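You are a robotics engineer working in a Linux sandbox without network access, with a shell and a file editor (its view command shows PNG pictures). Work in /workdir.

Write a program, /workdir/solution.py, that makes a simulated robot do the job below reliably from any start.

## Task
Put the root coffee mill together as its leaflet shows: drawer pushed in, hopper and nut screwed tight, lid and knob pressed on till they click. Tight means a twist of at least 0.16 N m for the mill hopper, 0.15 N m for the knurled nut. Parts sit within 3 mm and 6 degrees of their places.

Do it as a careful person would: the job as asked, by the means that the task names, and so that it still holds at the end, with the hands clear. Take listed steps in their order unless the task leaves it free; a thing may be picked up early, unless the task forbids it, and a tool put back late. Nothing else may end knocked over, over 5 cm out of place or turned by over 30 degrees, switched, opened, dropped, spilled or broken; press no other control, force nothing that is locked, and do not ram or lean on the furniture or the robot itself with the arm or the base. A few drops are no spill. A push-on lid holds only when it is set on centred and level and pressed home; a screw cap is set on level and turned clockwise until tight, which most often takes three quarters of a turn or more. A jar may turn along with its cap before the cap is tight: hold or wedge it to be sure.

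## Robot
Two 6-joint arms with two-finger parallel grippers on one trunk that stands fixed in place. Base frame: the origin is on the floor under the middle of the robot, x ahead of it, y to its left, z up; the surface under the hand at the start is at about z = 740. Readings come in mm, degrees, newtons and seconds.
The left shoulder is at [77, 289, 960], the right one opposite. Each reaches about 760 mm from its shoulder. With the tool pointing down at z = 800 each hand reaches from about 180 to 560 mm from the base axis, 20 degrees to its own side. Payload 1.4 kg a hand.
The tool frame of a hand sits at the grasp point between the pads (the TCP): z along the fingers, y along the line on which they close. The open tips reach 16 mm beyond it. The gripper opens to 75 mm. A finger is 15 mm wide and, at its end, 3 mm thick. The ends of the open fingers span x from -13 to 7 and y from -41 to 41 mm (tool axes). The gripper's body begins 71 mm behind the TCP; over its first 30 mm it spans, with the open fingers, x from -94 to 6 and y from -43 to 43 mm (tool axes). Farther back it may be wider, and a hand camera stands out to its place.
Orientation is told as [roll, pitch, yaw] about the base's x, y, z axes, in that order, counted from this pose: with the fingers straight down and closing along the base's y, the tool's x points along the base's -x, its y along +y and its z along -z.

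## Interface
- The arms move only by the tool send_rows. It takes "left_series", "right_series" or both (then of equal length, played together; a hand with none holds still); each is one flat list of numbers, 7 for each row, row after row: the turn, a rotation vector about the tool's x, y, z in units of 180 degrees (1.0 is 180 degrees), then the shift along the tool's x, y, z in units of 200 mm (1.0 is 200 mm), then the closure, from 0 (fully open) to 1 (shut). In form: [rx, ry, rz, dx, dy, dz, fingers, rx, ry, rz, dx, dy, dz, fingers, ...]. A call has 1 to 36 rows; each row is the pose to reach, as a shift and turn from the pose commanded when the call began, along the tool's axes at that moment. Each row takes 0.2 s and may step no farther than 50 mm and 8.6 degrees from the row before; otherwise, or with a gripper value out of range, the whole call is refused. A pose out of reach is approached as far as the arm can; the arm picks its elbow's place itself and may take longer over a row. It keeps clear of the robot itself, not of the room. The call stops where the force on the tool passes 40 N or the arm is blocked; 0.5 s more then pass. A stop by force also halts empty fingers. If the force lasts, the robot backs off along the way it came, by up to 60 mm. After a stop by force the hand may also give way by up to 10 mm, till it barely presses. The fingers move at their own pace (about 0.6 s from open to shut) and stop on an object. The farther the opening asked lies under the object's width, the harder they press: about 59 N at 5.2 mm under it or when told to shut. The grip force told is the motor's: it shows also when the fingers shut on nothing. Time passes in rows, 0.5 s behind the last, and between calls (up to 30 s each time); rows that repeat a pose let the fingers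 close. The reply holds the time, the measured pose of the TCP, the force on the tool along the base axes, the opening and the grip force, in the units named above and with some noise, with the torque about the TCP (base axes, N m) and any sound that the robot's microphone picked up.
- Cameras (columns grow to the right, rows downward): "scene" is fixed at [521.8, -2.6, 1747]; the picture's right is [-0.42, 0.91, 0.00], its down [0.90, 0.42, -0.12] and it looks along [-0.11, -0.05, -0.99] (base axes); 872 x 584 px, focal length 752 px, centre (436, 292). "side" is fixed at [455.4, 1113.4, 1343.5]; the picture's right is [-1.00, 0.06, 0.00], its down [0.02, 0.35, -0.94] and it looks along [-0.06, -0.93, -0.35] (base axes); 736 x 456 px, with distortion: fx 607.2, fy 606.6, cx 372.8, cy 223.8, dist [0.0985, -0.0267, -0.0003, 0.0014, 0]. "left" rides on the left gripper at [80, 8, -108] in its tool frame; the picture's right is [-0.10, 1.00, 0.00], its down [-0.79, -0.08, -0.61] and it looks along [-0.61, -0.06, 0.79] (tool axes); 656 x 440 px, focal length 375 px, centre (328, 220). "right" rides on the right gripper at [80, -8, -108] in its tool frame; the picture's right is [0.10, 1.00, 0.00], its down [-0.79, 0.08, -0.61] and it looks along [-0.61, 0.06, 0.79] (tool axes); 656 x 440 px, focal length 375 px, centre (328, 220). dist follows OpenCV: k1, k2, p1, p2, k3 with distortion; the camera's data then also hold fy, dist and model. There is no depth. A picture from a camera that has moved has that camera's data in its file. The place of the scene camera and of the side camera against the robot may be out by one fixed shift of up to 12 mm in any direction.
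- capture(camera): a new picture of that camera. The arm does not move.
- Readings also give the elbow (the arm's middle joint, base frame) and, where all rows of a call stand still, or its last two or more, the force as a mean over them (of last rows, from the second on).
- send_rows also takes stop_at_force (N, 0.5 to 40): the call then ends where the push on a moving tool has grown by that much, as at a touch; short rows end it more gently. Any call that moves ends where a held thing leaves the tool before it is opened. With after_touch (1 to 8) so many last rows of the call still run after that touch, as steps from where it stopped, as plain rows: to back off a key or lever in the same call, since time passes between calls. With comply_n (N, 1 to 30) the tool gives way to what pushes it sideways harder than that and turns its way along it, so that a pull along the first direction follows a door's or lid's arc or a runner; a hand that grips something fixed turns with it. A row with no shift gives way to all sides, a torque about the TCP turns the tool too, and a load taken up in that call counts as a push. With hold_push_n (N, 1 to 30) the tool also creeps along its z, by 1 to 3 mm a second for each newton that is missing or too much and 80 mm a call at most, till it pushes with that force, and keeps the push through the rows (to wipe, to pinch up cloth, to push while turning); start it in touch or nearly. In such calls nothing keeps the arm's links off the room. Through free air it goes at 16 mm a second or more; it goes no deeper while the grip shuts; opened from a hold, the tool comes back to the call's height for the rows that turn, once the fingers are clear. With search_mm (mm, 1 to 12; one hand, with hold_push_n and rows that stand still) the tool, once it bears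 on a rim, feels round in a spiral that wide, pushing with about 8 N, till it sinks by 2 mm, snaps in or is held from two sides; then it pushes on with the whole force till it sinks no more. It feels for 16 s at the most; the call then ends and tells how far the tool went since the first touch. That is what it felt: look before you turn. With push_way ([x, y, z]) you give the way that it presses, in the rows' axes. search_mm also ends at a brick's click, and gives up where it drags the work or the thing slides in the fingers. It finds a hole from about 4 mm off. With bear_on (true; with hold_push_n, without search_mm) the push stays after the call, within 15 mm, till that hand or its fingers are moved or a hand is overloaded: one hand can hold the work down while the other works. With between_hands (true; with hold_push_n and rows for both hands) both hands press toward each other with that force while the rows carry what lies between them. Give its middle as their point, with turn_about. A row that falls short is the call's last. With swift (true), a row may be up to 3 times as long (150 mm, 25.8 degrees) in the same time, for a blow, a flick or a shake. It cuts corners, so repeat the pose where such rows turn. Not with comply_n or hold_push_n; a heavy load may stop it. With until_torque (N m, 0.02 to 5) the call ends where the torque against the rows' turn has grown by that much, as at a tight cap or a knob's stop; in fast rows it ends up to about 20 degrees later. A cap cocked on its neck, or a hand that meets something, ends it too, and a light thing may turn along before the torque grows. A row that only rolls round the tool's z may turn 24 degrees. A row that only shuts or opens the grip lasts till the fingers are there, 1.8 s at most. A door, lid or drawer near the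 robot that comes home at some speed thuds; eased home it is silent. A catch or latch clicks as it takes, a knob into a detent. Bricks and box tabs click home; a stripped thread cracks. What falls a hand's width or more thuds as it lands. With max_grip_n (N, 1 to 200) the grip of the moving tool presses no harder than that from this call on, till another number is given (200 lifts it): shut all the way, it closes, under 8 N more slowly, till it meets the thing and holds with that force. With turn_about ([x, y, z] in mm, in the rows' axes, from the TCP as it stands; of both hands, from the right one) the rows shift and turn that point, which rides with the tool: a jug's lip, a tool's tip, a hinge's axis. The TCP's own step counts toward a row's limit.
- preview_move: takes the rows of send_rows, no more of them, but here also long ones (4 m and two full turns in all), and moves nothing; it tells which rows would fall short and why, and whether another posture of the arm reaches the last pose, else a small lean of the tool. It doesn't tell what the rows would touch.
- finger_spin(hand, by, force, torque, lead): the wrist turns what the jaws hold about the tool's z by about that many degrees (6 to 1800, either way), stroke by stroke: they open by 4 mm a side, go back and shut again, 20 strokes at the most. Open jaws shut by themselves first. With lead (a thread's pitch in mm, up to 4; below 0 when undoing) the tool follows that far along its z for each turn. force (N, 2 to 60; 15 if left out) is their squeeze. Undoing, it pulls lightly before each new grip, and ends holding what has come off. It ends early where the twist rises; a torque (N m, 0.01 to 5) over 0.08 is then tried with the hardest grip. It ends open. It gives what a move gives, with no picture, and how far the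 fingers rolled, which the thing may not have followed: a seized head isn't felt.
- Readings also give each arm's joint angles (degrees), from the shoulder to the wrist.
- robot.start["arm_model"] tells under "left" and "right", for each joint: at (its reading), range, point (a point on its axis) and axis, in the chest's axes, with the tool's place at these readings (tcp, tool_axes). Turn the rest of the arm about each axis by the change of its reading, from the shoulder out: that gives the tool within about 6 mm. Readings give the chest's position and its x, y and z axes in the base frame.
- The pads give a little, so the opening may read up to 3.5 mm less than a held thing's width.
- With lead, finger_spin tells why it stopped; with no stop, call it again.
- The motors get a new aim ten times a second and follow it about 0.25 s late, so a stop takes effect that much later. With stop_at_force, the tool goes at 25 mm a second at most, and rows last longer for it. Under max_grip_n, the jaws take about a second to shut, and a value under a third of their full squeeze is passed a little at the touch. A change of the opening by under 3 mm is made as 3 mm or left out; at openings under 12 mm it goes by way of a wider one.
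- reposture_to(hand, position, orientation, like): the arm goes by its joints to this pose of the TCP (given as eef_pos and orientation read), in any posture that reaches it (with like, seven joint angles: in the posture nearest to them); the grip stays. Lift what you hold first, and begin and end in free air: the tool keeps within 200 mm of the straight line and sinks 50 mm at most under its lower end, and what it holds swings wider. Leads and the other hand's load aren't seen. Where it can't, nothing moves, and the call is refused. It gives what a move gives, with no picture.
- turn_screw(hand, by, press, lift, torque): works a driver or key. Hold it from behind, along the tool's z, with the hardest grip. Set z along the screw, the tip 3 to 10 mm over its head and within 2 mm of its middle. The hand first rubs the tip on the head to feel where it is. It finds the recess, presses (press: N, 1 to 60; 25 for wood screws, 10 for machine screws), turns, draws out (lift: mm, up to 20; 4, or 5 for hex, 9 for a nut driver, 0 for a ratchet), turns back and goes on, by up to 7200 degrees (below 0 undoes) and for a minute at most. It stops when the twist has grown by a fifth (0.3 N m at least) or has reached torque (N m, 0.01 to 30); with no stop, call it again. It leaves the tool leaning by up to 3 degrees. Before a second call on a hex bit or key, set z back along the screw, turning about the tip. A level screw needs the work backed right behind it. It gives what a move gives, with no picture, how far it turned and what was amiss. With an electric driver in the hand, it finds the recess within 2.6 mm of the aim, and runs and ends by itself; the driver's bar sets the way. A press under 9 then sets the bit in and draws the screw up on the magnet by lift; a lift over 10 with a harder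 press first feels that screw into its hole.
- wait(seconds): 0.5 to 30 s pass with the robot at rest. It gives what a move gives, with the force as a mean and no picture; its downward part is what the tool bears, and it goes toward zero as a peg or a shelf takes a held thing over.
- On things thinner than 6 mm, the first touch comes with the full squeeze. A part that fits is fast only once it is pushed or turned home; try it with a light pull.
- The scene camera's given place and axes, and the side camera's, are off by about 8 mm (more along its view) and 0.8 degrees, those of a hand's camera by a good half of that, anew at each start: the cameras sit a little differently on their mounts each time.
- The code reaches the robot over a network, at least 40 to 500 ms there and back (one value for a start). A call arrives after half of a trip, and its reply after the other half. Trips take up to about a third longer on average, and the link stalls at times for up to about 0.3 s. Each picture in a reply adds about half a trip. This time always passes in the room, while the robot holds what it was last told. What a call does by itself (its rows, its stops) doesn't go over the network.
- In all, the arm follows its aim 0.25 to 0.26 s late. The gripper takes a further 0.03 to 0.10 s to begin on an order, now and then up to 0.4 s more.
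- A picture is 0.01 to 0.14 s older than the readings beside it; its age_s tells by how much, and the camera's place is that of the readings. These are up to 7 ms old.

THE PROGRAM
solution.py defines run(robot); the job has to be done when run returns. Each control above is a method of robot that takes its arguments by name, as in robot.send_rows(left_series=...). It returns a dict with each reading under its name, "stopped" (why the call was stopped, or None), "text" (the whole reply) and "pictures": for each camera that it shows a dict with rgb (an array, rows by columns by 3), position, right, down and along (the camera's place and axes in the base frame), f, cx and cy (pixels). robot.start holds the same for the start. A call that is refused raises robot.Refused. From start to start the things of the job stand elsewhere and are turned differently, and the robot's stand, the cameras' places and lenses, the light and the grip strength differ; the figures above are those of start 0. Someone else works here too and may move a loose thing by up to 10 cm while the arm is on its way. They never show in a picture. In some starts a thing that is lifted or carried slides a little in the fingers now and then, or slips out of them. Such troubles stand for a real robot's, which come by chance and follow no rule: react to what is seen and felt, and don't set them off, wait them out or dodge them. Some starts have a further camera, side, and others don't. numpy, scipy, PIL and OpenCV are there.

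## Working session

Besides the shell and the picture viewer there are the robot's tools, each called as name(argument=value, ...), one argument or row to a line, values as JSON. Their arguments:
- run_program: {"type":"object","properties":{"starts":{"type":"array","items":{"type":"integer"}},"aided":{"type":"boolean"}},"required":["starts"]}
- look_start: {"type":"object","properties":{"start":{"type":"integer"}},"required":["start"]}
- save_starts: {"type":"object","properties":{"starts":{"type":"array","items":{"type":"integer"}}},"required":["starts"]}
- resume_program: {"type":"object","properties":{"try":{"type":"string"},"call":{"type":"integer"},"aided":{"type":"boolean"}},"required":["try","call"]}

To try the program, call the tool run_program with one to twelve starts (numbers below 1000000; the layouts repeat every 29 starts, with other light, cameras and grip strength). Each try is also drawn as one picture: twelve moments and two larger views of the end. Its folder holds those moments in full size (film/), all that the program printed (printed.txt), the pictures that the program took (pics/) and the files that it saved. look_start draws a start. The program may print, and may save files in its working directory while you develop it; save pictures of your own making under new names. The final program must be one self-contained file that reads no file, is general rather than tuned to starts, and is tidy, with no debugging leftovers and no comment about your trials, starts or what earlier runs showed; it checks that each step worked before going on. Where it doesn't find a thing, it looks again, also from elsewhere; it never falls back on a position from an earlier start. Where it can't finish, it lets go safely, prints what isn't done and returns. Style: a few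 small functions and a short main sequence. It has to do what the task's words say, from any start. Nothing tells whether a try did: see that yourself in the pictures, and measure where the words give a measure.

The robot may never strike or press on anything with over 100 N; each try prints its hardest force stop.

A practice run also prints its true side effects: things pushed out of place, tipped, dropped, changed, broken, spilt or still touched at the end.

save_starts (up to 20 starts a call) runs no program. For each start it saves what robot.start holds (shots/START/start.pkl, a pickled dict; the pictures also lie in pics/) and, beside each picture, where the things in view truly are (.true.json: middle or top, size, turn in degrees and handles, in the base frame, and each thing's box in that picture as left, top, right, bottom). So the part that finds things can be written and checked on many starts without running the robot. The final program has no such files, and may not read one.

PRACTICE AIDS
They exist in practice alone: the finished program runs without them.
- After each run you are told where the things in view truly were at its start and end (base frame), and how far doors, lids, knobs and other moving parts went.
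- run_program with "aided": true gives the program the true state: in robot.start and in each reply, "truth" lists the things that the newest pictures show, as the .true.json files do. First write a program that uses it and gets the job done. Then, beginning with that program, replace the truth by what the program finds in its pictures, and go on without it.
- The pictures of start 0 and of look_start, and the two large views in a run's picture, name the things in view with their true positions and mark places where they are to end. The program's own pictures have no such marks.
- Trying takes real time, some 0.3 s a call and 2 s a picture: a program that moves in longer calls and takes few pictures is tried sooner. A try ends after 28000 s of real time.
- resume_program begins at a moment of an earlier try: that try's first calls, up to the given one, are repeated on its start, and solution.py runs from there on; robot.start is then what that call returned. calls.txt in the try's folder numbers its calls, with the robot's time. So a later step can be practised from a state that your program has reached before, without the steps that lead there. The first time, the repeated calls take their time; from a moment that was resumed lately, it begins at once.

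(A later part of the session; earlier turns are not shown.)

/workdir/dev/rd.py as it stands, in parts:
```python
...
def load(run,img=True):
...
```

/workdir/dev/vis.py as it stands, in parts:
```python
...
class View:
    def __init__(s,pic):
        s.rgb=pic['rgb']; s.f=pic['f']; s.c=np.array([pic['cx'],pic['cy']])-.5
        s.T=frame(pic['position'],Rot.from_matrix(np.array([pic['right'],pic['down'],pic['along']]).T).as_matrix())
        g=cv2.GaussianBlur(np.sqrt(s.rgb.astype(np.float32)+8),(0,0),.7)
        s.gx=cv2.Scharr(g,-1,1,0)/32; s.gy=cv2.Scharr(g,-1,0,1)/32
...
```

View /tmp/a.png

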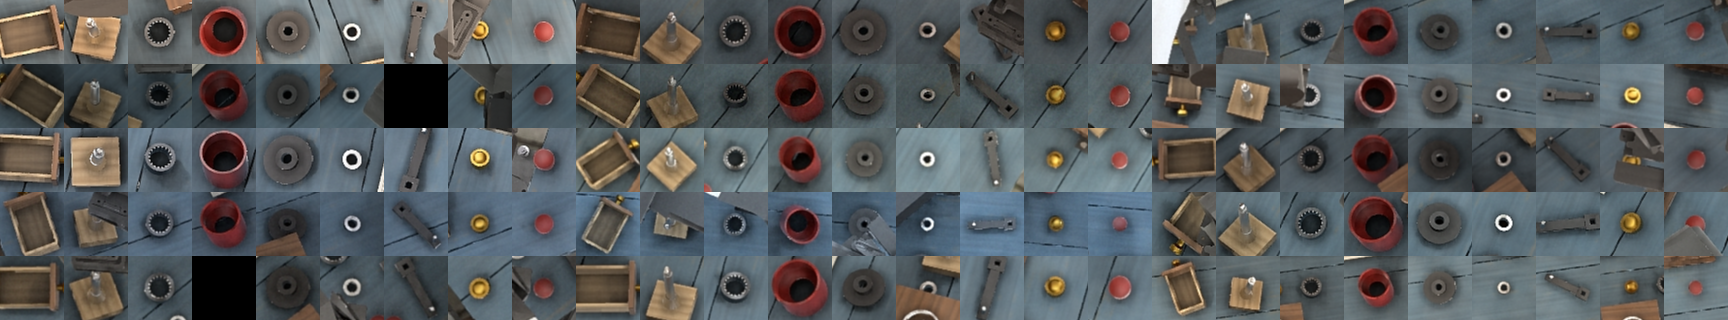

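```bash
mkdir -p /workdir/src; cd /workdir; cat > src/1_geometry.py <<'E'
"""Assembles the root coffee mill.

The scene camera finds the mill and its parts. The hand cameras fit edge models of them, which
also tells how far each arm truly is from its readings. Lengths are in mm, angles in degrees.
"""
from dataclasses import dataclass, field

import cv2
import numpy as np
from numpy.linalg import inv, norm
from scipy.spatial.transform import Rotation

TABLE = 740.0


class Trouble(Exception):
    """A step did not work."""


# ---------------------------------------------------------------- frames and kinematics

def shift(x=0.0, y=0.0, z=0.0):
    """4x4 translation; takes arrays too."""
    xyz = np.stack(np.broadcast_arrays(x, y, z), -1)
    pose = np.tile(np.eye(4), xyz.shape[:-1] + (1, 1))
    pose[..., :3, 3] = xyz
    return pose


def spin(axis, angle):
    """4x4 rotation about 'x', 'y' or 'z'; takes an array of angles too."""
    i, j = {'x': (1, 2), 'y': (2, 0), 'z': (0, 1)}[axis]
    angle = np.radians(angle)
    pose = np.tile(np.eye(4), angle.shape + (1, 1))
    pose[..., i, i] = pose[..., j, j] = np.cos(angle)
    pose[..., j, i], pose[..., i, j] = np.sin(angle), -np.sin(angle)
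    return pose


def from_vector(vector):
    """Pose from a shift and a rotation vector."""
    pose = shift(*vector[:3])
    pose[:3, :3] = Rotation.from_rotvec(vector[3:], degrees=True).as_matrix()
    return pose


def to_vector(pose):
    return np.r_[pose[:3, 3], Rotation.from_matrix(pose[:3, :3]).as_rotvec(degrees=True)]


def apply(pose, points):
    return np.asarray(points) @ np.swapaxes(pose[..., :3, :3], -1, -2) + pose[..., None, :3, 3]


def upright(x, y, z=TABLE, yaw=0.0):
    return shift(x, y, z) @ spin('z', yaw)


def bearing(vector):
    return np.degrees(np.arctan2(vector[..., 1], vector[..., 0]))


def yaw_of(pose):
    return bearing(pose[..., :2, 0])


def tilt_of(pose):
    return np.degrees(np.arccos(np.clip(pose[2, 2], -1, 1)))


def wrap(angle, period=360):
    return (angle + period / 2) % period - period / 2


DOWN = spin('y', 180)
SHOULDER = {'left': np.array([60.0, 300.0, 960.0]), 'right': np.array([60.0, -300.0, 960.0])}
UPPER_ARM, FOREARM, STRAIGHT_ELBOW = 264.0, np.hypot(245, 60), 13.76
WRIST, WRIST_TO_TCP = 74.1, shift(44, 0, 166.2)
JOINT_LOW = np.array([-140, -80, STRAIGHT_ELBOW + 5, -87, -87, -117])
JOINT_HIGH = np.array([140, 115, 170, 87, 87, 117])


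def forward(side, q):
    """TCP pose at these six joint angles."""
    q = np.moveaxis(q, -1, 0)
    return (shift(*SHOULDER[side]) @ spin('z', q[0]) @ shift(20) @ spin('y', q[1]) @ shift(z=UPPER_ARM)
            @ spin('y', q[2] - 90) @ shift(245, 0, 60) @ spin('y', q[3] - 90) @ shift(z=-WRIST)
            @ spin('x', q[4]) @ spin('z', -q[5]) @ DOWN @ WRIST_TO_TCP)


def inverse(side, pose):
    """Joint angles for TCP poses; an elbow under STRAIGHT_ELBOW tells how far a pose is out of reach."""
    wrist = (pose @ inv(WRIST_TO_TCP))[..., :3, 3] - SHOULDER[side]
    base = bearing(wrist)
    local = spin('z', -base) @ pose
    lean = np.arctan2(local[..., 0, 2], -local[..., 2, 2])
    out = norm(wrist[..., :2], axis=-1) - 20 - WRIST * np.sin(lean)
    up = wrist[..., 2] + WRIST * np.cos(lean)
    cosine = (out ** 2 + up ** 2 - UPPER_ARM ** 2 - FOREARM ** 2) / (2 * UPPER_ARM * FOREARM)
    bend = np.arccos(np.clip(cosine, -1, 1))
    shoulder = np.degrees(np.arctan2(out, up) - np.arctan2(FOREARM * np.sin(bend), UPPER_ARM + FOREARM * np.cos(bend)))
    elbow = np.degrees(bend) + STRAIGHT_ELBOW - 100 * np.maximum(cosine - 1, 0)
    hand = spin('y', np.degrees(lean)) @ local
    return np.stack([base, shoulder, elbow, 180 - shoulder - elbow - np.degrees(lean),
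                     np.degrees(np.arcsin(np.clip(local[..., 1, 2], -1, 1))),
                     np.degrees(np.arctan2(hand[..., 0, 1], -hand[..., 0, 0]))], -1)


def room_to_limits(q):
    return np.minimum(q - JOINT_LOW, JOINT_HIGH - q).min(-1)

E
cat > src/2_shapes.py <<'E'

# ---------------------------------------------------------------- shapes of the things

@dataclass
class Box:
    colour: str
    x: tuple
    y: tuple
    z: tuple

    def corners(self):
        return np.array([(x, y, z) for x in self.x for y in self.y for z in self.z], float)

    def hides(self, points, rays):
        low, high = np.array([self.x, self.y, self.z]).T
        a, b = (low + 0.12 - points) / rays, (high - 0.12 - points) / rays
        return np.maximum(np.minimum(a, b).max(1), 0) < np.minimum(np.maximum(a, b).min(1), 1)

    def holds(self, points):
        low, high = np.array([self.x, self.y, self.z]).T
        return ((points > low) & (points < high)).all(1)

    def edges(self, eye):
        corners = self.corners()
        return [line(corners[i], corners[i | bit]) for bit in (1, 2, 4) for i in range(8) if not i & bit]


@dataclass
class Round:
    """A cylinder, tube or cone about z. rims names its sharp circles: b(ottom), t(op), h(ole)."""
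    colour: str
    z: tuple
    radius: tuple
    rims: str = ''
    hole: float = 0.0
    x: float = 0.0

    def corners(self):
        return np.vstack([circle(r, z, self.x, 24)[:, :3] for r, z in zip(self.radius, self.z)])

    def hides(self, points, rays):
        flat, along = points[:, :2] - (self.x, 0), rays[:, :2]
        a, b = ((z - points[:, 2]) / rays[:, 2] for z in (self.z[0] + 0.12, self.z[1] - 0.12))
        enter, leave = np.maximum(np.minimum(a, b), 0), np.minimum(np.maximum(a, b), 1)
        nearest = np.clip(-(flat * along).sum(1) / (along ** 2).sum(1), enter, np.maximum(enter, leave))
        hit, widest = False, 0
        for t in (nearest, enter, leave):
            radius = norm(flat + along * t[:, None], axis=1)
            hit |= radius < np.interp(points[:, 2] + t * rays[:, 2], self.z, self.radius) - 0.2
            widest = np.maximum(widest, radius)
        return (enter < leave) & hit & (widest > self.hole + 0.12)

    def edges(self, eye):
        (z0, z1), (r0, r1) = self.z, self.radius
        rims = {'b': (r0, z0), 't': (r1, z1), 'h': (self.hole, z1)}
        found = [circle(*rims[rim], self.x) for rim in self.rims]
        cosine = (r0 + (r1 - r0) * (eye[2] - z0) / (z1 - z0)) / np.hypot(eye[0] - self.x, eye[1])
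        for sign in (-1, 1) if abs(cosine) < 1 else ():
            angle = np.arctan2(eye[1], eye[0] - self.x) + sign * np.arccos(cosine)
            ends = [(self.x + r * np.cos(angle), r * np.sin(angle), z) for r, z in zip(self.radius, self.z)]
            found.append(line(*ends))
        return found


def line(a, b, step=1.5):
    """Points along a line, each with its direction."""
    a, b = np.array(a, float), np.array(b, float)
    count = max(2, int(norm(b - a) / step))
    points = a + np.outer((np.arange(count) + 0.5) / count, b - a)
    return np.c_[points, np.tile((b - a) / norm(b - a), (count, 1))]


def circle(radius, z, x=0.0, count=None):
    angle = np.linspace(0, 2 * np.pi, count or int(4.5 * radius + 8), endpoint=False)
    cos, sin = np.cos(angle), np.sin(angle)
    return np.c_[x + radius * cos, radius * sin, z + 0 * cos, -sin, cos, 0 * cos]


def lathe(colour, profile):
    """A smooth body from (z, radius) pairs."""
    return [Round(colour, (z0, z1), (r0, r1), 'b' if z0 == 0 else '')
            for (z0, r0), (z1, r1) in zip(profile, profile[1:])]


def hidden(points, eye, things):
    """Which points the (shape, pose) pairs hide from the eye."""
    result = np.zeros(len(points), bool)
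    for shape, pose in things:
        local = apply(inv(pose), points)
        rays = apply(inv(pose), [eye]) - local + 1e-7
        for solid in shape:
            result |= solid.hides(local, rays)
    return result


def outline(shape, eye):
    """Edge points of a shape with their directions; seams between flush boxes are left out."""
    boxes = [solid for solid in shape if isinstance(solid, Box)]
    found = [edge for solid in shape if isinstance(solid, Round) for edge in solid.edges(eye)]
    if boxes:
        edges = np.vstack([edge for box in boxes for edge in box.edges(eye)])
        a, b = np.roll(edges[:, 3:], 1, 1) * 0.05, np.roll(edges[:, 3:], 2, 1) * 0.05
        filled = sum(np.any([box.holds(edges[:, :3] + step) for box in boxes], 0).astype(int)
                     for step in (a + b, a - b, b - a, -a - b))
        found.append(edges[filled % 2 == 1])
    return np.vstack(found)


BODY = [Box('wood', (-53, 53), (-53, 53), (0, 8)),
        Box('wood', (-44, 44), (-44, -26), (8, 70)), Box('wood', (-44, 44), (26, 44), (8, 70)),
        Box('wood', (-44, -34), (-26, 26), (8, 40)), Box('wood', (-44, 44), (-26, 26), (40, 70)),
        Box('wood', (-50, 50), (-50, 50), (70, 80)), Round('steel', (80, 88), (23, 23), 'th', 19.3)]
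LUGS = [Box('iron', (-11, 11), (-75, -53), (0, 2)), Box('iron', (-11, 11), (53, 75), (0, 2))]
BLOCK = [Box('wood', (-28, 28), (-28, 28), (0, 16.7))]
SHAPES = {
    'drawer': [Box('wood', (-48.7, 25.7), (-25, -21.5), (0, 30)), Box('wood', (-48.7, 25.7), (21.5, 25), (0, 30)),
               Box('wood', (-48.7, -45.2), (-21.5, 21.5), (0, 30)), Box('wood', (-45.2, 25.7), (-21.5, 21.5), (0, 3)),
               Box('wood', (25.7, 31.7), (-29, 29), (0, 36)), Round('gold', (13, 23), (6.5, 6.5), x=42)],
    'spindle': [Round('steel', (0, 15), (4, 4)), Round('steel', (15, 28), (12.5, 7)),
                Round('steel', (28, 88), (6, 6), 't'), Box('steel', (-3.6, 3.6), (-3.6, 3.6), (88, 95)),
                Round('steel', (95, 103), (3, 3), 't')],
    'burr': [Round('iron', (0, 16), (18.9, 18.9), 'bth', 14.9)],
    'hopper': [Round('red', (0, 50), (29, 29), 'bth', 26)],
    'lid': [Round('iron', (0, 5), (25.5, 25.5), 'b'), Round('iron', (5, 8.8), (29, 29), 'bt', 6.3),
            Round('iron', (8.8, 17.8), (13, 13), 'bth', 6.3)],
    'spacer': [Round('steel', (0, 9), (11.1, 11.1), 'bth', 7)],
    'crank': [Box('iron', (-10, -3.9), (-10, 10), (0, 7.8)), Box('iron', (3.9, 10), (-10, 10), (0, 7.8)),
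              Box('iron', (-3.9, 3.9), (-10, -3.9), (0, 7.8)), Box('iron', (-3.9, 3.9), (3.9, 10), (0, 7.8)),
              Box('iron', (10, 74), (-6.1, 6.1), (0, 7.3)), Round('steel', (7.3, 25), (3, 3), 't', x=65.5)],
    'nut': [Round('gold', (0, 10.8), (12.4, 12.4), 'bt')] + lathe('gold', [(10.8, 8.3), (14, 6.5), (17, 1.5)]),
    'knob': lathe('red', [(0, 8.6), (9, 11.4), (18, 12.3), (23, 11.8), (27, 7.7), (29, 1)]),
}

# One finger as the hand camera sees it, in tool axes, y counted from its pad.
FINGER = np.array([(-46, 2, -30), (-7.9, -0.3, 13.1), (4.6, 0.3, 16.2), (6, 2.6, 15.3), (5.9, 7.5, -11.8),
                   (6.2, 23.2, -50.3), (6.2, 24, -70), (6.2, 0, -70), (-60, 0, -45)])
RAIL = np.array([(x, y, z) for x in (7, -10) for y in (-70, 70) for z in (-56, -90)])
MOUNT = {side: shift(79.85, 7.95 * sign, -108.2) @ spin('z', 90 + 5.6 * sign) @ spin('x', -37.72)
         for side, sign in (('left', 1), ('right', -1))}


def fingers(gap):
    return [(FINGER + (0, gap / 2, 0)) * (1, sign, 1) for sign in (-1, 1)]

E
cat > src/3_vision.py <<'E'

# ---------------------------------------------------------------- pictures

# log red/blue, log green/blue and log brightness against the table's paint, and their spread
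COLOURS = {'table': ((0, 0, -0.1), (0.07, 0.05, 0.4)), 'dark': ((0.1, 0.03, -1.2), (0.25, 0.15, 0.4)),
           'iron': ((0.24, 0.08, -0.4), (0.08, 0.05, 0.35)), 'steel': ((0.26, 0.1, 0.5), (0.13, 0.07, 0.35)),
           'wood': ((0.64, 0.29, -0.2), (0.16, 0.09, 0.5)), 'red': ((0.95, 0.1, -0.5), (0.3, 0.09, 0.6)),
           'gold': ((1.15, 0.76, -0.1), (0.35, 0.22, 0.6))}


class View:
    """A picture with its camera's pose; blind marks the pixels that the hand itself covers."""

    def __init__(self, picture, pose=None):
        self.rgb = np.asarray(picture['rgb'], np.float32)
        self.focal, self.centre = picture['f'], np.array([picture['cx'], picture['cy']]) - 0.5
        self.pose = pose
        if pose is None:
            self.pose = shift(*picture['position'])
            self.pose[:3, :3] = np.array([picture['right'], picture['down'], picture['along']]).T
        self.blind = np.zeros(self.rgb.shape[:2], np.uint8)
        self._slopes, self._colours = {}, None

    def pixels(self, points):
        local = apply(inv(self.pose), points)
        return local[..., :2] / np.maximum(local[..., 2:], 10) * self.focal + self.centre

    def on_level(self, pixels, z):
        rays = np.c_[(pixels - self.centre) / self.focal, np.ones(len(pixels))] @ self.pose[:3, :3].T
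        return self.pose[:3, 3] + rays * (z - self.pose[2, 3]) / rays[:, 2:]

    def sample(self, image, pixels, outside=0):
        maps = pixels.astype(np.float32).reshape(len(pixels), -1, 2)
        return cv2.remap(image, maps, None, cv2.INTER_LINEAR, borderValue=outside)

    def sees(self, points):
        return self.sample(self.blind, self.pixels(points), outside=1)[:, 0] == 0

    def contrast(self, pixels, normals, blur=0.7):
        """Slope of the colours across an edge: all of it, and its excess over the slope along the edge."""
        if blur not in self._slopes:
            smooth = cv2.GaussianBlur(np.sqrt(self.rgb + 8), (0, 0), blur)
            self._slopes[blur] = [cv2.Scharr(smooth, -1, i, 1 - i) * blur / 22 for i in (1, 0)]
        gx, gy = (self.sample(slope, pixels) for slope in self._slopes[blur])
        nx, ny = normals.T.astype(np.float32)[:, :, None, None]
        across, along = norm(gx * nx + gy * ny, axis=2), norm(gx * ny - gy * nx, axis=2)
        return across, np.maximum(across - along, 0)

    def colours(self):
        """For each colour, how likely each pixel shows it."""
        if self._colours is None:
            log = np.log(cv2.GaussianBlur(self.rgb, (0, 0), 0.8) + 6)
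            tone = np.dstack([log[..., 0] - log[..., 2], log[..., 1] - log[..., 2], log.mean(2)])
            lit = tone[tone[..., 2] > np.percentile(tone[..., 2], 20)][::7]
            paint = np.percentile(lit, 6, axis=0)
            for _ in range(4):
                paint = np.median(lit[abs(lit[:, 0] - paint[0]) < 0.07], axis=0)
            odds = {name: np.exp(-0.5 * (((tone - paint - mean) / spread) ** 2).sum(2)).astype(np.float32)
                    for name, (mean, spread) in COLOURS.items()}
            total = sum(odds.values()) + 0.005
            self._colours = {name: odd / total for name, odd in odds.items()}
        return self._colours


def fill(image, pixels, value):
    hull = cv2.convexHull(np.round(np.clip(pixels, -2000, 3000) * 16).astype(np.int32))
    cv2.fillConvexPoly(image, hull, value, shift=4)


def paint(view, shape, pose, image, corner=(0, 0)):
    """Draws a shape into an image as numbers of colours, counted from 1."""
    names = list(COLOURS)
    for solid in shape:
        fill(image, view.pixels(apply(pose, solid.corners())) - corner, 1 + names.index(solid.colour))
        if 'h' in getattr(solid, 'rims', '') and solid.colour != 'red':
            hole = circle(solid.hole * 0.85, solid.z[1])[:, :3]
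            fill(image, view.pixels(apply(pose, hole)) - corner, 1 + names.index('dark'))


def likeness(view, shape, pose, slack):
    """How well the colours of a shape on the table match near this pose: (score, better pose)."""
    scale = view.focal / norm(pose[:3, 3] - view.pose[:3, 3])
    pixels = view.pixels(apply(pose, np.vstack([solid.corners() for solid in shape])))
    rim, slack = int(7 * scale) + 1, int(slack * scale) + 1
    low, high = np.floor(pixels.min(0)).astype(int) - rim, np.ceil(pixels.max(0)).astype(int) + rim
    if (high - low).max() > 700:
        return 0.0, pose
    drawn = np.zeros((high - low)[::-1], np.uint8)
    paint(view, shape, pose, drawn, low)
    around = cv2.distanceTransform((drawn == 0).astype(np.uint8), cv2.DIST_L2, 3)
    window = np.dstack(np.meshgrid(*(np.arange(a - slack, b + slack) for a, b in zip(low, high))))
    known = 1 - view.sample(view.blind, window, outside=1).astype(np.float32)
    colours = view.colours()

    def share(image, region):
        image = known * view.sample(image, window) + 0.4 * (1 - known)
        return cv2.matchTemplate(image, region.astype(np.float32), cv2.TM_CCORR) / region.sum()

    regions = {name: drawn == 1 + i for i, name in enumerate(COLOURS) if (drawn == 1 + i).any()}
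    weights = {name: np.sqrt(region.sum()) for name, region in regions.items()}
    images = {**colours, 'dark': colours['dark'] + 0.6 * (colours['table'] + colours['iron']),
              'iron': colours['iron'] + 0.5 * colours['dark']}
    inside = sum(weights[name] * share(images[name], region) for name, region in regions.items())
    main = max(weights, key=weights.get)
    outside = share(colours['table'] + 0.5 * (1 - colours['table'] - colours[main]), (around > 1) & (around < rim))
    _, score, _, best = cv2.minMaxLoc(inside / sum(weights.values()) * outside)
    middle = apply(pose, [(0, 0, shape[-1].z[1] / 2)])
    moved = view.on_level(view.pixels(middle) + best - slack, middle[0, 2]) - middle
    return score, shift(*moved[0]) @ pose


def search(view, shape, near, radius, period):
    """Poses of a shape on the table by its colours, best first. period: its symmetry in yaw, 0 if round."""
    corners = np.vstack([solid.corners() for solid in shape])
    size, middle = np.sort(np.ptp(corners[:, :2], axis=0)), (corners.min(0) + corners.max(0)) / 2
    steps = np.arange(-radius, radius + 1, 2.0)
    grid = np.dstack([*np.meshgrid(near[0] + steps, near[1] + steps), np.full((len(steps),) * 2, TABLE + middle[2])])
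    colours, pixels = view.colours(), view.pixels(grid)
    wanted = view.sample(colours[shape[0].colour] * (1 - view.blind), pixels)
    table = view.sample(colours['table'], pixels)
    response = cv2.GaussianBlur(wanted, (0, 0), size[0] / 7) * cv2.GaussianBlur(table, (0, 0), size[1] / 3)
    peaks = (response == cv2.dilate(response, np.ones((11, 11)))) & (response > 0.02)
    found = []
    for x, y, _ in grid[peaks][np.argsort(-response[peaks])[:14]]:
        starts = [upright(x, y, yaw=yaw) @ shift(-middle[0]) for yaw in range(0, period or 1, 15)]
        found.append(max((likeness(view, shape, pose, size[1] / 3 + 4) for pose in starts), key=lambda f: f[0]))
    found = sorted(found, key=lambda f: -f[0])[:4]
    for step in (7, 3):
        turns = [spin('z', yaw) for yaw in ((-step, 0, step) if period else (0,))]
        found = [max((likeness(view, shape, pose @ turn, 6) for turn in turns), key=lambda f: f[0])
                 for _, pose in found]
    return sorted(found, key=lambda f: -f[0])


@dataclass
class Fit:
    pose: np.ndarray
    certainty: np.ndarray    # information matrix of a small move in the thing's own axes
    support: float           # share of its visible edge points that the picture confirms
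    count: int               # number of visible edge points


def edges_in_view(view, shape, pose, others):
    eye = view.pose[:3, 3]
    edges = shape if isinstance(shape, np.ndarray) else outline(shape, apply(inv(pose), [eye])[0])
    points = apply(pose, edges[:, :3])
    solids = [] if isinstance(shape, np.ndarray) else [(shape, pose)]
    return edges[view.sees(points) & ~hidden(points, eye, solids + list(others))]


def project_edges(view, edges, pose):
    """Pixels and normals of edge points, and how the pixels follow a small move of the thing."""
    pixels = view.pixels(apply(pose, edges[:, :3]))
    along = view.pixels(apply(pose, edges[:, :3] + 0.1 * edges[:, 3:])) - pixels
    normals = along[:, ::-1] * (1, -1) / (norm(along, axis=1, keepdims=True) + 1e-9)
    moved = [view.pixels(apply(pose @ from_vector(0.01 * step), edges[:, :3])) for step in np.eye(6)]
    return pixels, normals, np.stack([(m - pixels) / 0.01 for m in moved], -1)


def nearest_edges(view, pixels, normals, width):
    """Distance to the likeliest edge along each normal, and its weight."""
    offsets = np.arange(-width - 1, width + 1.1, 0.5)
    slope, strength = view.contrast(pixels[:, None] + normals[:, None] * offsets[:, None], normals)
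    peak = (slope[:, 1:-1] >= slope[:, :-2]) & (slope[:, 1:-1] > slope[:, 2:])
    strength = strength[:, 1:-1] * peak
    best = (strength / (strength + 0.25) * np.exp(-0.5 * (offsets[1:-1] / (0.6 * width)) ** 2)).argmax(1)
    rows = np.arange(len(best))
    left, top, right = (slope[rows, best + i] for i in range(3))
    distance = offsets[best + 1] + 0.25 * np.clip((right - left) / np.maximum(2 * top - left - right, 1e-6), -1, 1)
    strength = strength[rows, best] ** 2
    return distance, strength / (strength + 0.015) / (1 + (distance / max(0.6, width / 4)) ** 2) ** 1.5


def rough_fit(view, edges, pose, spread):
    """Random search within the spread for the move that lays most edge points on edges."""
    random = np.random.default_rng(0)
    pixels, normals, follow = project_edges(view, edges[::len(edges) // 160 + 1], pose)
    mean, cover = np.zeros(6), np.diag(np.square(spread))
    for blur in (3, 3, 1.5, 1.5, 1.5, 0.7):
        moves = np.vstack([mean, random.multivariate_normal(mean, cover, 1200)])
        strength = view.contrast(pixels[:, None] + np.einsum('nik,mk->nmi', follow, moves), normals, blur)[1]
        score = (strength / (strength + 0.2)).mean(0) - 0.003 * ((moves / spread) ** 2).sum(1)
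        best = moves[np.argsort(-score)[:30]]
        mean, cover = best[:5].mean(0), np.cov(best.T) + 0.1 * cover
    return pose @ from_vector(best[0])


def fit(view, shape, guess, spread, others=()):
    """Lays a shape's edges on the picture; spread is how far off the guess may be in its own axes."""
    best = Fit(guess, np.zeros((6, 6)), 0.0, 0)
    prior = np.diag(1 / np.square(spread))
    edges = edges_in_view(view, shape, guess, others)
    for pose in (guess, rough_fit(view, edges, guess, spread)) if len(edges) > 12 else ():
        for step, width in enumerate((5, 4, 4, 3, 3, 2, 2, 2, 2)):
            if step % 3 == 0:
                edges = edges_in_view(view, shape, pose, others)
            if len(edges) <= 12:
                break
            pixels, normals, follow = project_edges(view, edges, pose)
            distance, weight = nearest_edges(view, pixels, normals, width)
            rows = np.einsum('ni,nik->nk', normals, follow)
            certainty = rows.T @ (rows * weight[:, None])
            pull = rows.T @ (weight * distance) + prior @ to_vector(inv(pose) @ guess)
            pose = pose @ from_vector(np.linalg.solve(certainty + prior, pull))
        else:
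            best = max(best, Fit(pose, certainty, weight.mean(), len(edges)), key=lambda f: f.support)
    return best

E
cat > dev/build.sh <<'E'
#!/bin/bash
# usage: build.sh [extra files appended]
cd /workdir; cat src/[1-9]*.py > dev/sol.py; cp dev/sol.py solution.py
for f in "$@"; do cat $f >> solution.py; done
python3 -c "import ast;ast.parse(open('/workdir/solution.py').read())"
E
chmod +x dev/build.sh; dev/build.sh; cat > dev/tdet.py <<'E'
import sys,json,time; sys.path.insert(0,'/workdir/dev')
from sol import *; import rd,pickle
NM={'drawer':'mill drawer','spindle':'burr spindle','burr':'ring burr','hopper':'mill hopper','lid':'hopper lid','spacer':'spacer ring','crank':'mill crank','nut':'knurled nut','knob':'crank knob'}
def tpose(t,n):
    T=upright(*t['centre'][:2],yaw=t['yaw'])
    return T@shift(-32) if n=='crank' else T@spin('z',-90) if n=='drawer' else T
PER={'drawer':360,'crank':360,'spindle':90}
mills={}
for s in map(int,sys.argv[1:]):
    st=pickle.load(open(f'/workdir/shots/{s}/start.pkl','rb')); v=View(st['pictures']['scene']); t0=time.time()
    T={t['name']:t for t in json.load(open(f'/workdir/shots/{s}/pics/000_scene.true.json'))['things']}
    f=search(v,LUGS[:0]+BODY[:1]+LUGS+BODY[1:],(480,80),480,180); m=f[0][1]
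    out=f'{s:2d} mill {f[0][0]:.2f}/{f[1][0]:.2f} {m[0,3]:.0f},{m[1,3]:.0f},{yaw_of(m):.0f} L{norm(m[:2,3]-[60,300]):.0f} R{norm(m[:2,3]-[60,-300]):.0f}'
    pickle.dump(m,open(f'/workdir/shots/{s}/mill.pkl','wb'))
    for n in NM:
        f=search(v,BLOCK if n=='spindle' else SHAPES[n],m[:2,3],420,PER.get(n,0))
        if NM[n] not in T: out+=f'|{n[:3]} hid {f[0][0]:.2f}'; continue
        tp=tpose(T[NM[n]],n); ok=[x for x in f if norm((x[1]-tp)[:2,3])<28]; bad=[x[0] for x in f if norm((x[1]-tp)[:2,3])>=28]+[0]
        out+=f'|{n[:3]} '+(f'{ok[0][0]:.2f}' if ok else 'none')+f'/{bad[0]:.2f}'+('!' if not ok or ok[0][0]<bad[0] else '')+(f' {wrap(yaw_of(ok[0][1])-yaw_of(tp),PER[n]):.0f}' if ok and n in PER else '')
    print(out,f'{time.time()-t0:.0f}s',flush=True)
E
export OMP_NUM_THREADS=1; (python3 dev/tdet.py $(seq 0 14) > /tmp/o1 & python3 dev/tdet.py $(seq 15 28) > /tmp/o2; wait); cat /tmp/o1 /tmp/o2
```

```text
 0 mill 0.53/0.25 486,-107,135 L589 R468|dra 0.66/0.37 0|spi 0.58/0.55 1|bur none/0.38!|hop 0.50/0.18|lid 0.76/0.41|spa 0.65/0.28|cra 0.60/0.31 -2|nut 0.47/0.18|kno 0.79/0.34 5s
 1 mill 0.47/0.26 523,23,0 L539 R565|dra 0.64/0.41 1|spi 0.64/0.50 3|bur 0.69/0.45|hop 0.63/0.18|lid 0.80/0.44|spa 0.70/0.33|cra 0.64/0.39 0|nut 0.67/0.19|kno 0.69/0.36 5s
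 2 mill 0.48/0.25 537,26,0 L550 R578|dra 0.63/0.39 2|spi 0.61/0.57 0|bur 0.65/0.39|hop 0.50/0.15|lid 0.75/0.43|spa 0.59/0.31|cra 0.37/0.38! 1|nut 0.66/0.21|kno 0.79/0.43 5s
 3 mill 0.49/0.25 531,-147,135 L650 R496|dra 0.70/0.38 -1|spi 0.55/0.56! 0|bur 0.66/0.45|hop 0.66/0.14|lid 0.65/0.46|spa 0.66/0.31|cra 0.57/0.37 -2|nut 0.71/0.26|kno 0.78/0.37 4s
 4 mill 0.23/0.23 586,127,86 L553 R677|dra none/0.33!|spi 0.34/0.42! 4|bur 0.66/0.44|hop 0.70/0.18|lid 0.76/0.42|spa 0.66/0.32|cra 0.58/0.37 -1|nut 0.68/0.08|kno 0.74/0.40 5s
 5 mill 0.51/0.28 553,-156,135 L672 R514|dra 0.71/0.40 0|spi 0.63/0.60 -1|bur 0.63/0.43|hop none/0.53!|lid 0.78/0.42|spa none/0.50!|cra 0.62/0.33 0|nut none/0.62!|kno 0.76/0.38 4s
 6 mill 0.45/0.26 491,-98,135 L587 R476|dra 0.58/0.37 -0|spi 0.53/0.51 0|bur none/0.39!|hop 0.60/0.15|lid 0.75/0.44|spa 0.73/0.30|cra none/0.37!|nut 0.36/0.22|kno 0.80/0.38 5s
 7 mill 0.43/0.27 572,-103,135 L651 R548|dra 0.63/0.42 -1|spi 0.65/0.57 -2|bur 0.73/0.42|hop 0.69/0.15|lid 0.63/0.42|spa 0.46/0.32|cra 0.65/0.35 -1|nut 0.67/0.25|kno 0.80/0.43 5s
 8 mill 0.47/0.29 552,-87,135 L626 R536|dra 0.73/0.39 2|spi 0.62/0.57 -1|bur none/0.71!|hop 0.63/0.14|lid 0.75/0.46|spa none/0.44!|cra 0.57/0.36 1|nut 0.73/0.31|kno 0.77/0.39 5s
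 9 mill 0.50/0.28 534,-68,135 L600 R527|dra 0.72/0.40 -3|spi 0.66/0.59 -1|bur 0.64/0.39|hop 0.67/0.16|lid 0.43/0.36|spa 0.62/0.28|cra 0.36/0.33 -1|nut 0.66/0.24|kno 0.79/0.41 4s
10 mill 0.50/0.24 411,318,0 L352 R711|dra 0.32/0.41! 0|spi 0.63/0.41 1|bur none/0.42!|hop 0.44/0.16|lid 0.70/0.37|spa 0.65/0.33|cra 0.58/0.36 1|nut 0.72/0.28|kno 0.59/0.35 4s
11 mill 0.44/0.26 433,372,0 L380 R769|dra 0.61/0.40 2|spi 0.63/0.54 -3|bur none/0.45!|hop 0.12/0.10|lid 0.73/0.35|spa 0.59/0.27|cra 0.65/0.40 -1|nut 0.69/0.25|kno none/0.26! 5s
12 mill 0.52/0.29 535,22,0 L550 R574|dra 0.69/0.41 -1|spi 0.63/0.59 -1|bur 0.60/0.42|hop 0.51/0.16|lid 0.73/0.40|spa 0.72/0.31|cra 0.64/0.32 -2|nut 0.72/0.28|kno 0.60/0.40 6s
13 mill 0.32/0.26 527,-44,135 L580 R532|dra none/0.69!|spi none/0.64!|bur none/0.58!|hop none/0.69!|lid 0.36/0.49!|spa none/0.57!|cra none/0.61!|nut none/0.59!|kno none/0.41! 4s
14 mill 0.52/0.23 563,-113,135 L651 R537|dra 0.59/0.40 -1|spi 0.62/0.54 1|bur 0.64/0.40|hop 0.56/0.14|lid 0.75/0.40|spa 0.72/0.27|cra 0.66/0.35 1|nut 0.65/0.24|kno 0.77/0.39 5s
15 mill 0.50/0.24 532,306,0 L472 R768|dra none/0.41!|spi 0.65/0.43 2|bur 0.68/0.45|hop 0.59/0.15|lid 0.78/0.43|spa 0.56/0.29|cra 0.58/0.35 1|nut 0.66/0.20|kno 0.75/0.40 4s
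16 mill 0.45/0.26 495,-116,135 L602 R473|dra 0.73/0.39 1|spi 0.56/0.57! 0|bur 0.67/0.46|hop 0.53/0.16|lid 0.61/0.47|spa 0.49/0.30|cra 0.60/0.32 1|nut 0.24/0.23|kno 0.78/0.37 5s
17 mill 0.47/0.28 420,412,0 L377 R798|dra 0.51/0.44 2|spi 0.66/0.46 0|bur 0.69/0.43|hop none/0.19!|lid 0.73/0.47|spa 0.56/0.29|cra 0.55/0.42 -1|nut 0.63/0.23|kno 0.78/0.46 4s
18 mill 0.47/0.23 526,-154,135 L650 R488|dra 0.70/0.36 0|spi 0.51/0.59! -1|bur 0.63/0.44|hop 0.65/0.16|lid 0.42/0.46!|spa 0.68/0.31|cra 0.63/0.44 1|nut 0.73/0.20|kno 0.82/0.41 4s
19 mill 0.51/0.25 527,327,0 L468 R782|dra 0.66/0.40 1|spi 0.61/0.55 1|bur 0.63/0.41|hop 0.60/0.14|lid 0.74/0.42|spa 0.78/0.27|cra 0.62/0.36 -1|nut 0.72/0.28|kno 0.74/0.36 5s
20 mill 0.49/0.26 495,-109,135 L597 R475|dra 0.70/0.35 1|spi none/0.58!|bur 0.61/0.36|hop 0.54/0.15|lid 0.45/0.39|spa 0.59/0.28|cra 0.61/0.33 -0|nut 0.64/0.20|kno 0.73/0.38 4s
21 mill 0.47/0.26 488,-114,135 L595 R466|dra 0.72/0.38 -0|spi 0.50/0.60! 1|bur none/0.42!|hop 0.57/0.17|lid 0.66/0.49|spa 0.70/0.30|cra 0.65/0.33 1|nut 0.53/0.27|kno none/0.39! 5s
22 mill 0.51/0.23 579,-35,0 L618 R583|dra none/0.41!|spi 0.64/0.43 -2|bur 0.73/0.43|hop 0.56/0.11|lid 0.74/0.40|spa 0.65/0.29|cra 0.62/0.37 1|nut 0.72/0.25|kno 0.44/0.39 5s
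23 mill 0.47/0.23 498,-99,135 L592 R482|dra 0.73/0.36 0|spi none/0.60!|bur 0.45/0.44|hop 0.66/0.15|lid 0.70/0.48|spa 0.73/0.29|cra 0.60/0.34 -0|nut 0.55/0.18|kno 0.83/0.43 4s
24 mill 0.45/0.26 458,-153,135 L603 R424|dra 0.71/0.39 0|spi 0.60/0.59 0|bur 0.61/0.47|hop none/0.16!|lid 0.55/0.40|spa 0.70/0.26|cra 0.60/0.49 2|nut 0.77/0.24|kno 0.72/0.12 5s
25 mill 0.48/0.25 448,-140,135 L586 R419|dra 0.53/0.40 0|spi 0.60/0.44 -1|bur 0.58/0.40|hop 0.50/0.15|lid 0.73/0.37|spa 0.69/0.28|cra 0.56/0.41 -1|nut 0.70/0.25|kno 0.78/0.38 5s
26 mill 0.49/0.32 475,-110,135 L583 R456|dra 0.66/0.40 2|spi 0.64/0.53 1|bur 0.61/0.42|hop 0.65/0.15|lid 0.62/0.40|spa none/0.30!|cra 0.65/0.34 1|nut 0.71/0.28|kno 0.74/0.39 5s
27 mill 0.47/0.24 462,-132,135 L590 R436|dra 0.46/0.35 177|spi none/0.55!|bur none/0.40!|hop 0.63/0.18|lid 0.54/0.40|spa 0.62/0.29|cra none/0.44!|nut 0.71/0.14|kno 0.81/0.39 4s
28 mill 0.53/0.26 531,-155,135 L655 R493|dra 0.65/0.42 -1|spi 0.65/0.57 1|bur 0.68/0.42|hop 0.59/0.14|lid 0.77/0.48|spa 0.65/0.30|cra 0.67/0.35 -1|nut 0.59/0.16|kno 0.75/0.39 4s
```

```bash
cd /workdir && ls && ls src dev && cat src/1_geometry.py
```

```text
dev
pics
runs
shots
solution.py
src
start0
dev:
ba.py
build.sh
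fing.py
geo.py
kin.py
lib0.py
log.py
rd.py
sol.py
tdet.py
vis.py

src:
1_geometry.py
2_shapes.py
3_vision.py
"""Assembles the root coffee mill.

The scene camera finds the mill and its parts. The hand cameras fit edge models of them, which
also tells how far each arm truly is from its readings. Lengths are in mm, angles in degrees.
"""
from dataclasses import dataclass, field

import cv2
import numpy as np
from numpy.linalg import inv, norm
from scipy.spatial.transform import Rotation

TABLE = 740.0


class Trouble(Exception):
    """A step did not work."""


# ---------------------------------------------------------------- frames and kinematics

def shift(x=0.0, y=0.0, z=0.0):
    """4x4 translation; takes arrays too."""
    xyz = np.stack(np.broadcast_arrays(x, y, z), -1)
    pose = np.tile(np.eye(4), xyz.shape[:-1] + (1, 1))
    pose[..., :3, 3] = xyz
    return pose


def spin(axis, angle):
    """4x4 rotation about 'x', 'y' or 'z'; takes an array of angles too."""
    i, j = {'x': (1, 2), 'y': (2, 0), 'z': (0, 1)}[axis]
    angle = np.radians(angle)
    pose = np.tile(np.eye(4), angle.shape + (1, 1))
    pose[..., i, i] = pose[..., j, j] = np.cos(angle)
    pose[..., j, i], pose[..., i, j] = np.sin(angle), -np.sin(angle)
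    return pose


def from_vector(vector):
    """Pose from a shift and a rotation vector."""
    pose = shift(*vector[:3])
    pose[:3, :3] = Rotation.from_rotvec(vector[3:], degrees=True).as_matrix()
    return pose


def to_vector(pose):
    return np.r_[pose[:3, 3], Rotation.from_matrix(pose[:3, :3]).as_rotvec(degrees=True)]


def apply(pose, points):
    return np.asarray(points) @ np.swapaxes(pose[..., :3, :3], -1, -2) + pose[..., None, :3, 3]


def upright(x, y, z=TABLE, yaw=0.0):
    return shift(x, y, z) @ spin('z', yaw)


def bearing(vector):
    return np.degrees(np.arctan2(vector[..., 1], vector[..., 0]))


def yaw_of(pose):
    return bearing(pose[..., :2, 0])


def tilt_of(pose):
    return np.degrees(np.arccos(np.clip(pose[2, 2], -1, 1)))


def wrap(angle, period=360):
    return (angle + period / 2) % period - period / 2


DOWN = spin('y', 180)
SHOULDER = {'left': np.array([60.0, 300.0, 960.0]), 'right': np.array([60.0, -300.0, 960.0])}
UPPER_ARM, FOREARM, STRAIGHT_ELBOW = 264.0, np.hypot(245, 60), 13.76
WRIST, WRIST_TO_TCP = 74.1, shift(44, 0, 166.2)
JOINT_LOW = np.array([-140, -80, STRAIGHT_ELBOW + 5, -87, -87, -117])
JOINT_HIGH = np.array([140, 115, 170, 87, 87, 117])


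def forward(side, q):
    """TCP pose at these six joint angles."""
    q = np.moveaxis(q, -1, 0)
    return (shift(*SHOULDER[side]) @ spin('z', q[0]) @ shift(20) @ spin('y', q[1]) @ shift(z=UPPER_ARM)
            @ spin('y', q[2] - 90) @ shift(245, 0, 60) @ spin('y', q[3] - 90) @ shift(z=-WRIST)
            @ spin('x', q[4]) @ spin('z', -q[5]) @ DOWN @ WRIST_TO_TCP)


def inverse(side, pose):
    """Joint angles for TCP poses; an elbow under STRAIGHT_ELBOW tells how far a pose is out of reach."""
    wrist = (pose @ inv(WRIST_TO_TCP))[..., :3, 3] - SHOULDER[side]
    base = bearing(wrist)
    local = spin('z', -base) @ pose
    lean = np.arctan2(local[..., 0, 2], -local[..., 2, 2])
    out = norm(wrist[..., :2], axis=-1) - 20 - WRIST * np.sin(lean)
    up = wrist[..., 2] + WRIST * np.cos(lean)
    cosine = (out ** 2 + up ** 2 - UPPER_ARM ** 2 - FOREARM ** 2) / (2 * UPPER_ARM * FOREARM)
    bend = np.arccos(np.clip(cosine, -1, 1))
    shoulder = np.degrees(np.arctan2(out, up) - np.arctan2(FOREARM * np.sin(bend), UPPER_ARM + FOREARM * np.cos(bend)))
    elbow = np.degrees(bend) + STRAIGHT_ELBOW - 100 * np.maximum(cosine - 1, 0)
    hand = spin('y', np.degrees(lean)) @ local
    return np.stack([base, shoulder, elbow, 180 - shoulder - elbow - np.degrees(lean),
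                     np.degrees(np.arcsin(np.clip(local[..., 1, 2], -1, 1))),
                     np.degrees(np.arctan2(hand[..., 0, 1], -hand[..., 0, 0]))], -1)


def room_to_limits(q):
    return np.minimum(q - JOINT_LOW, JOINT_HIGH - q).min(-1)
```

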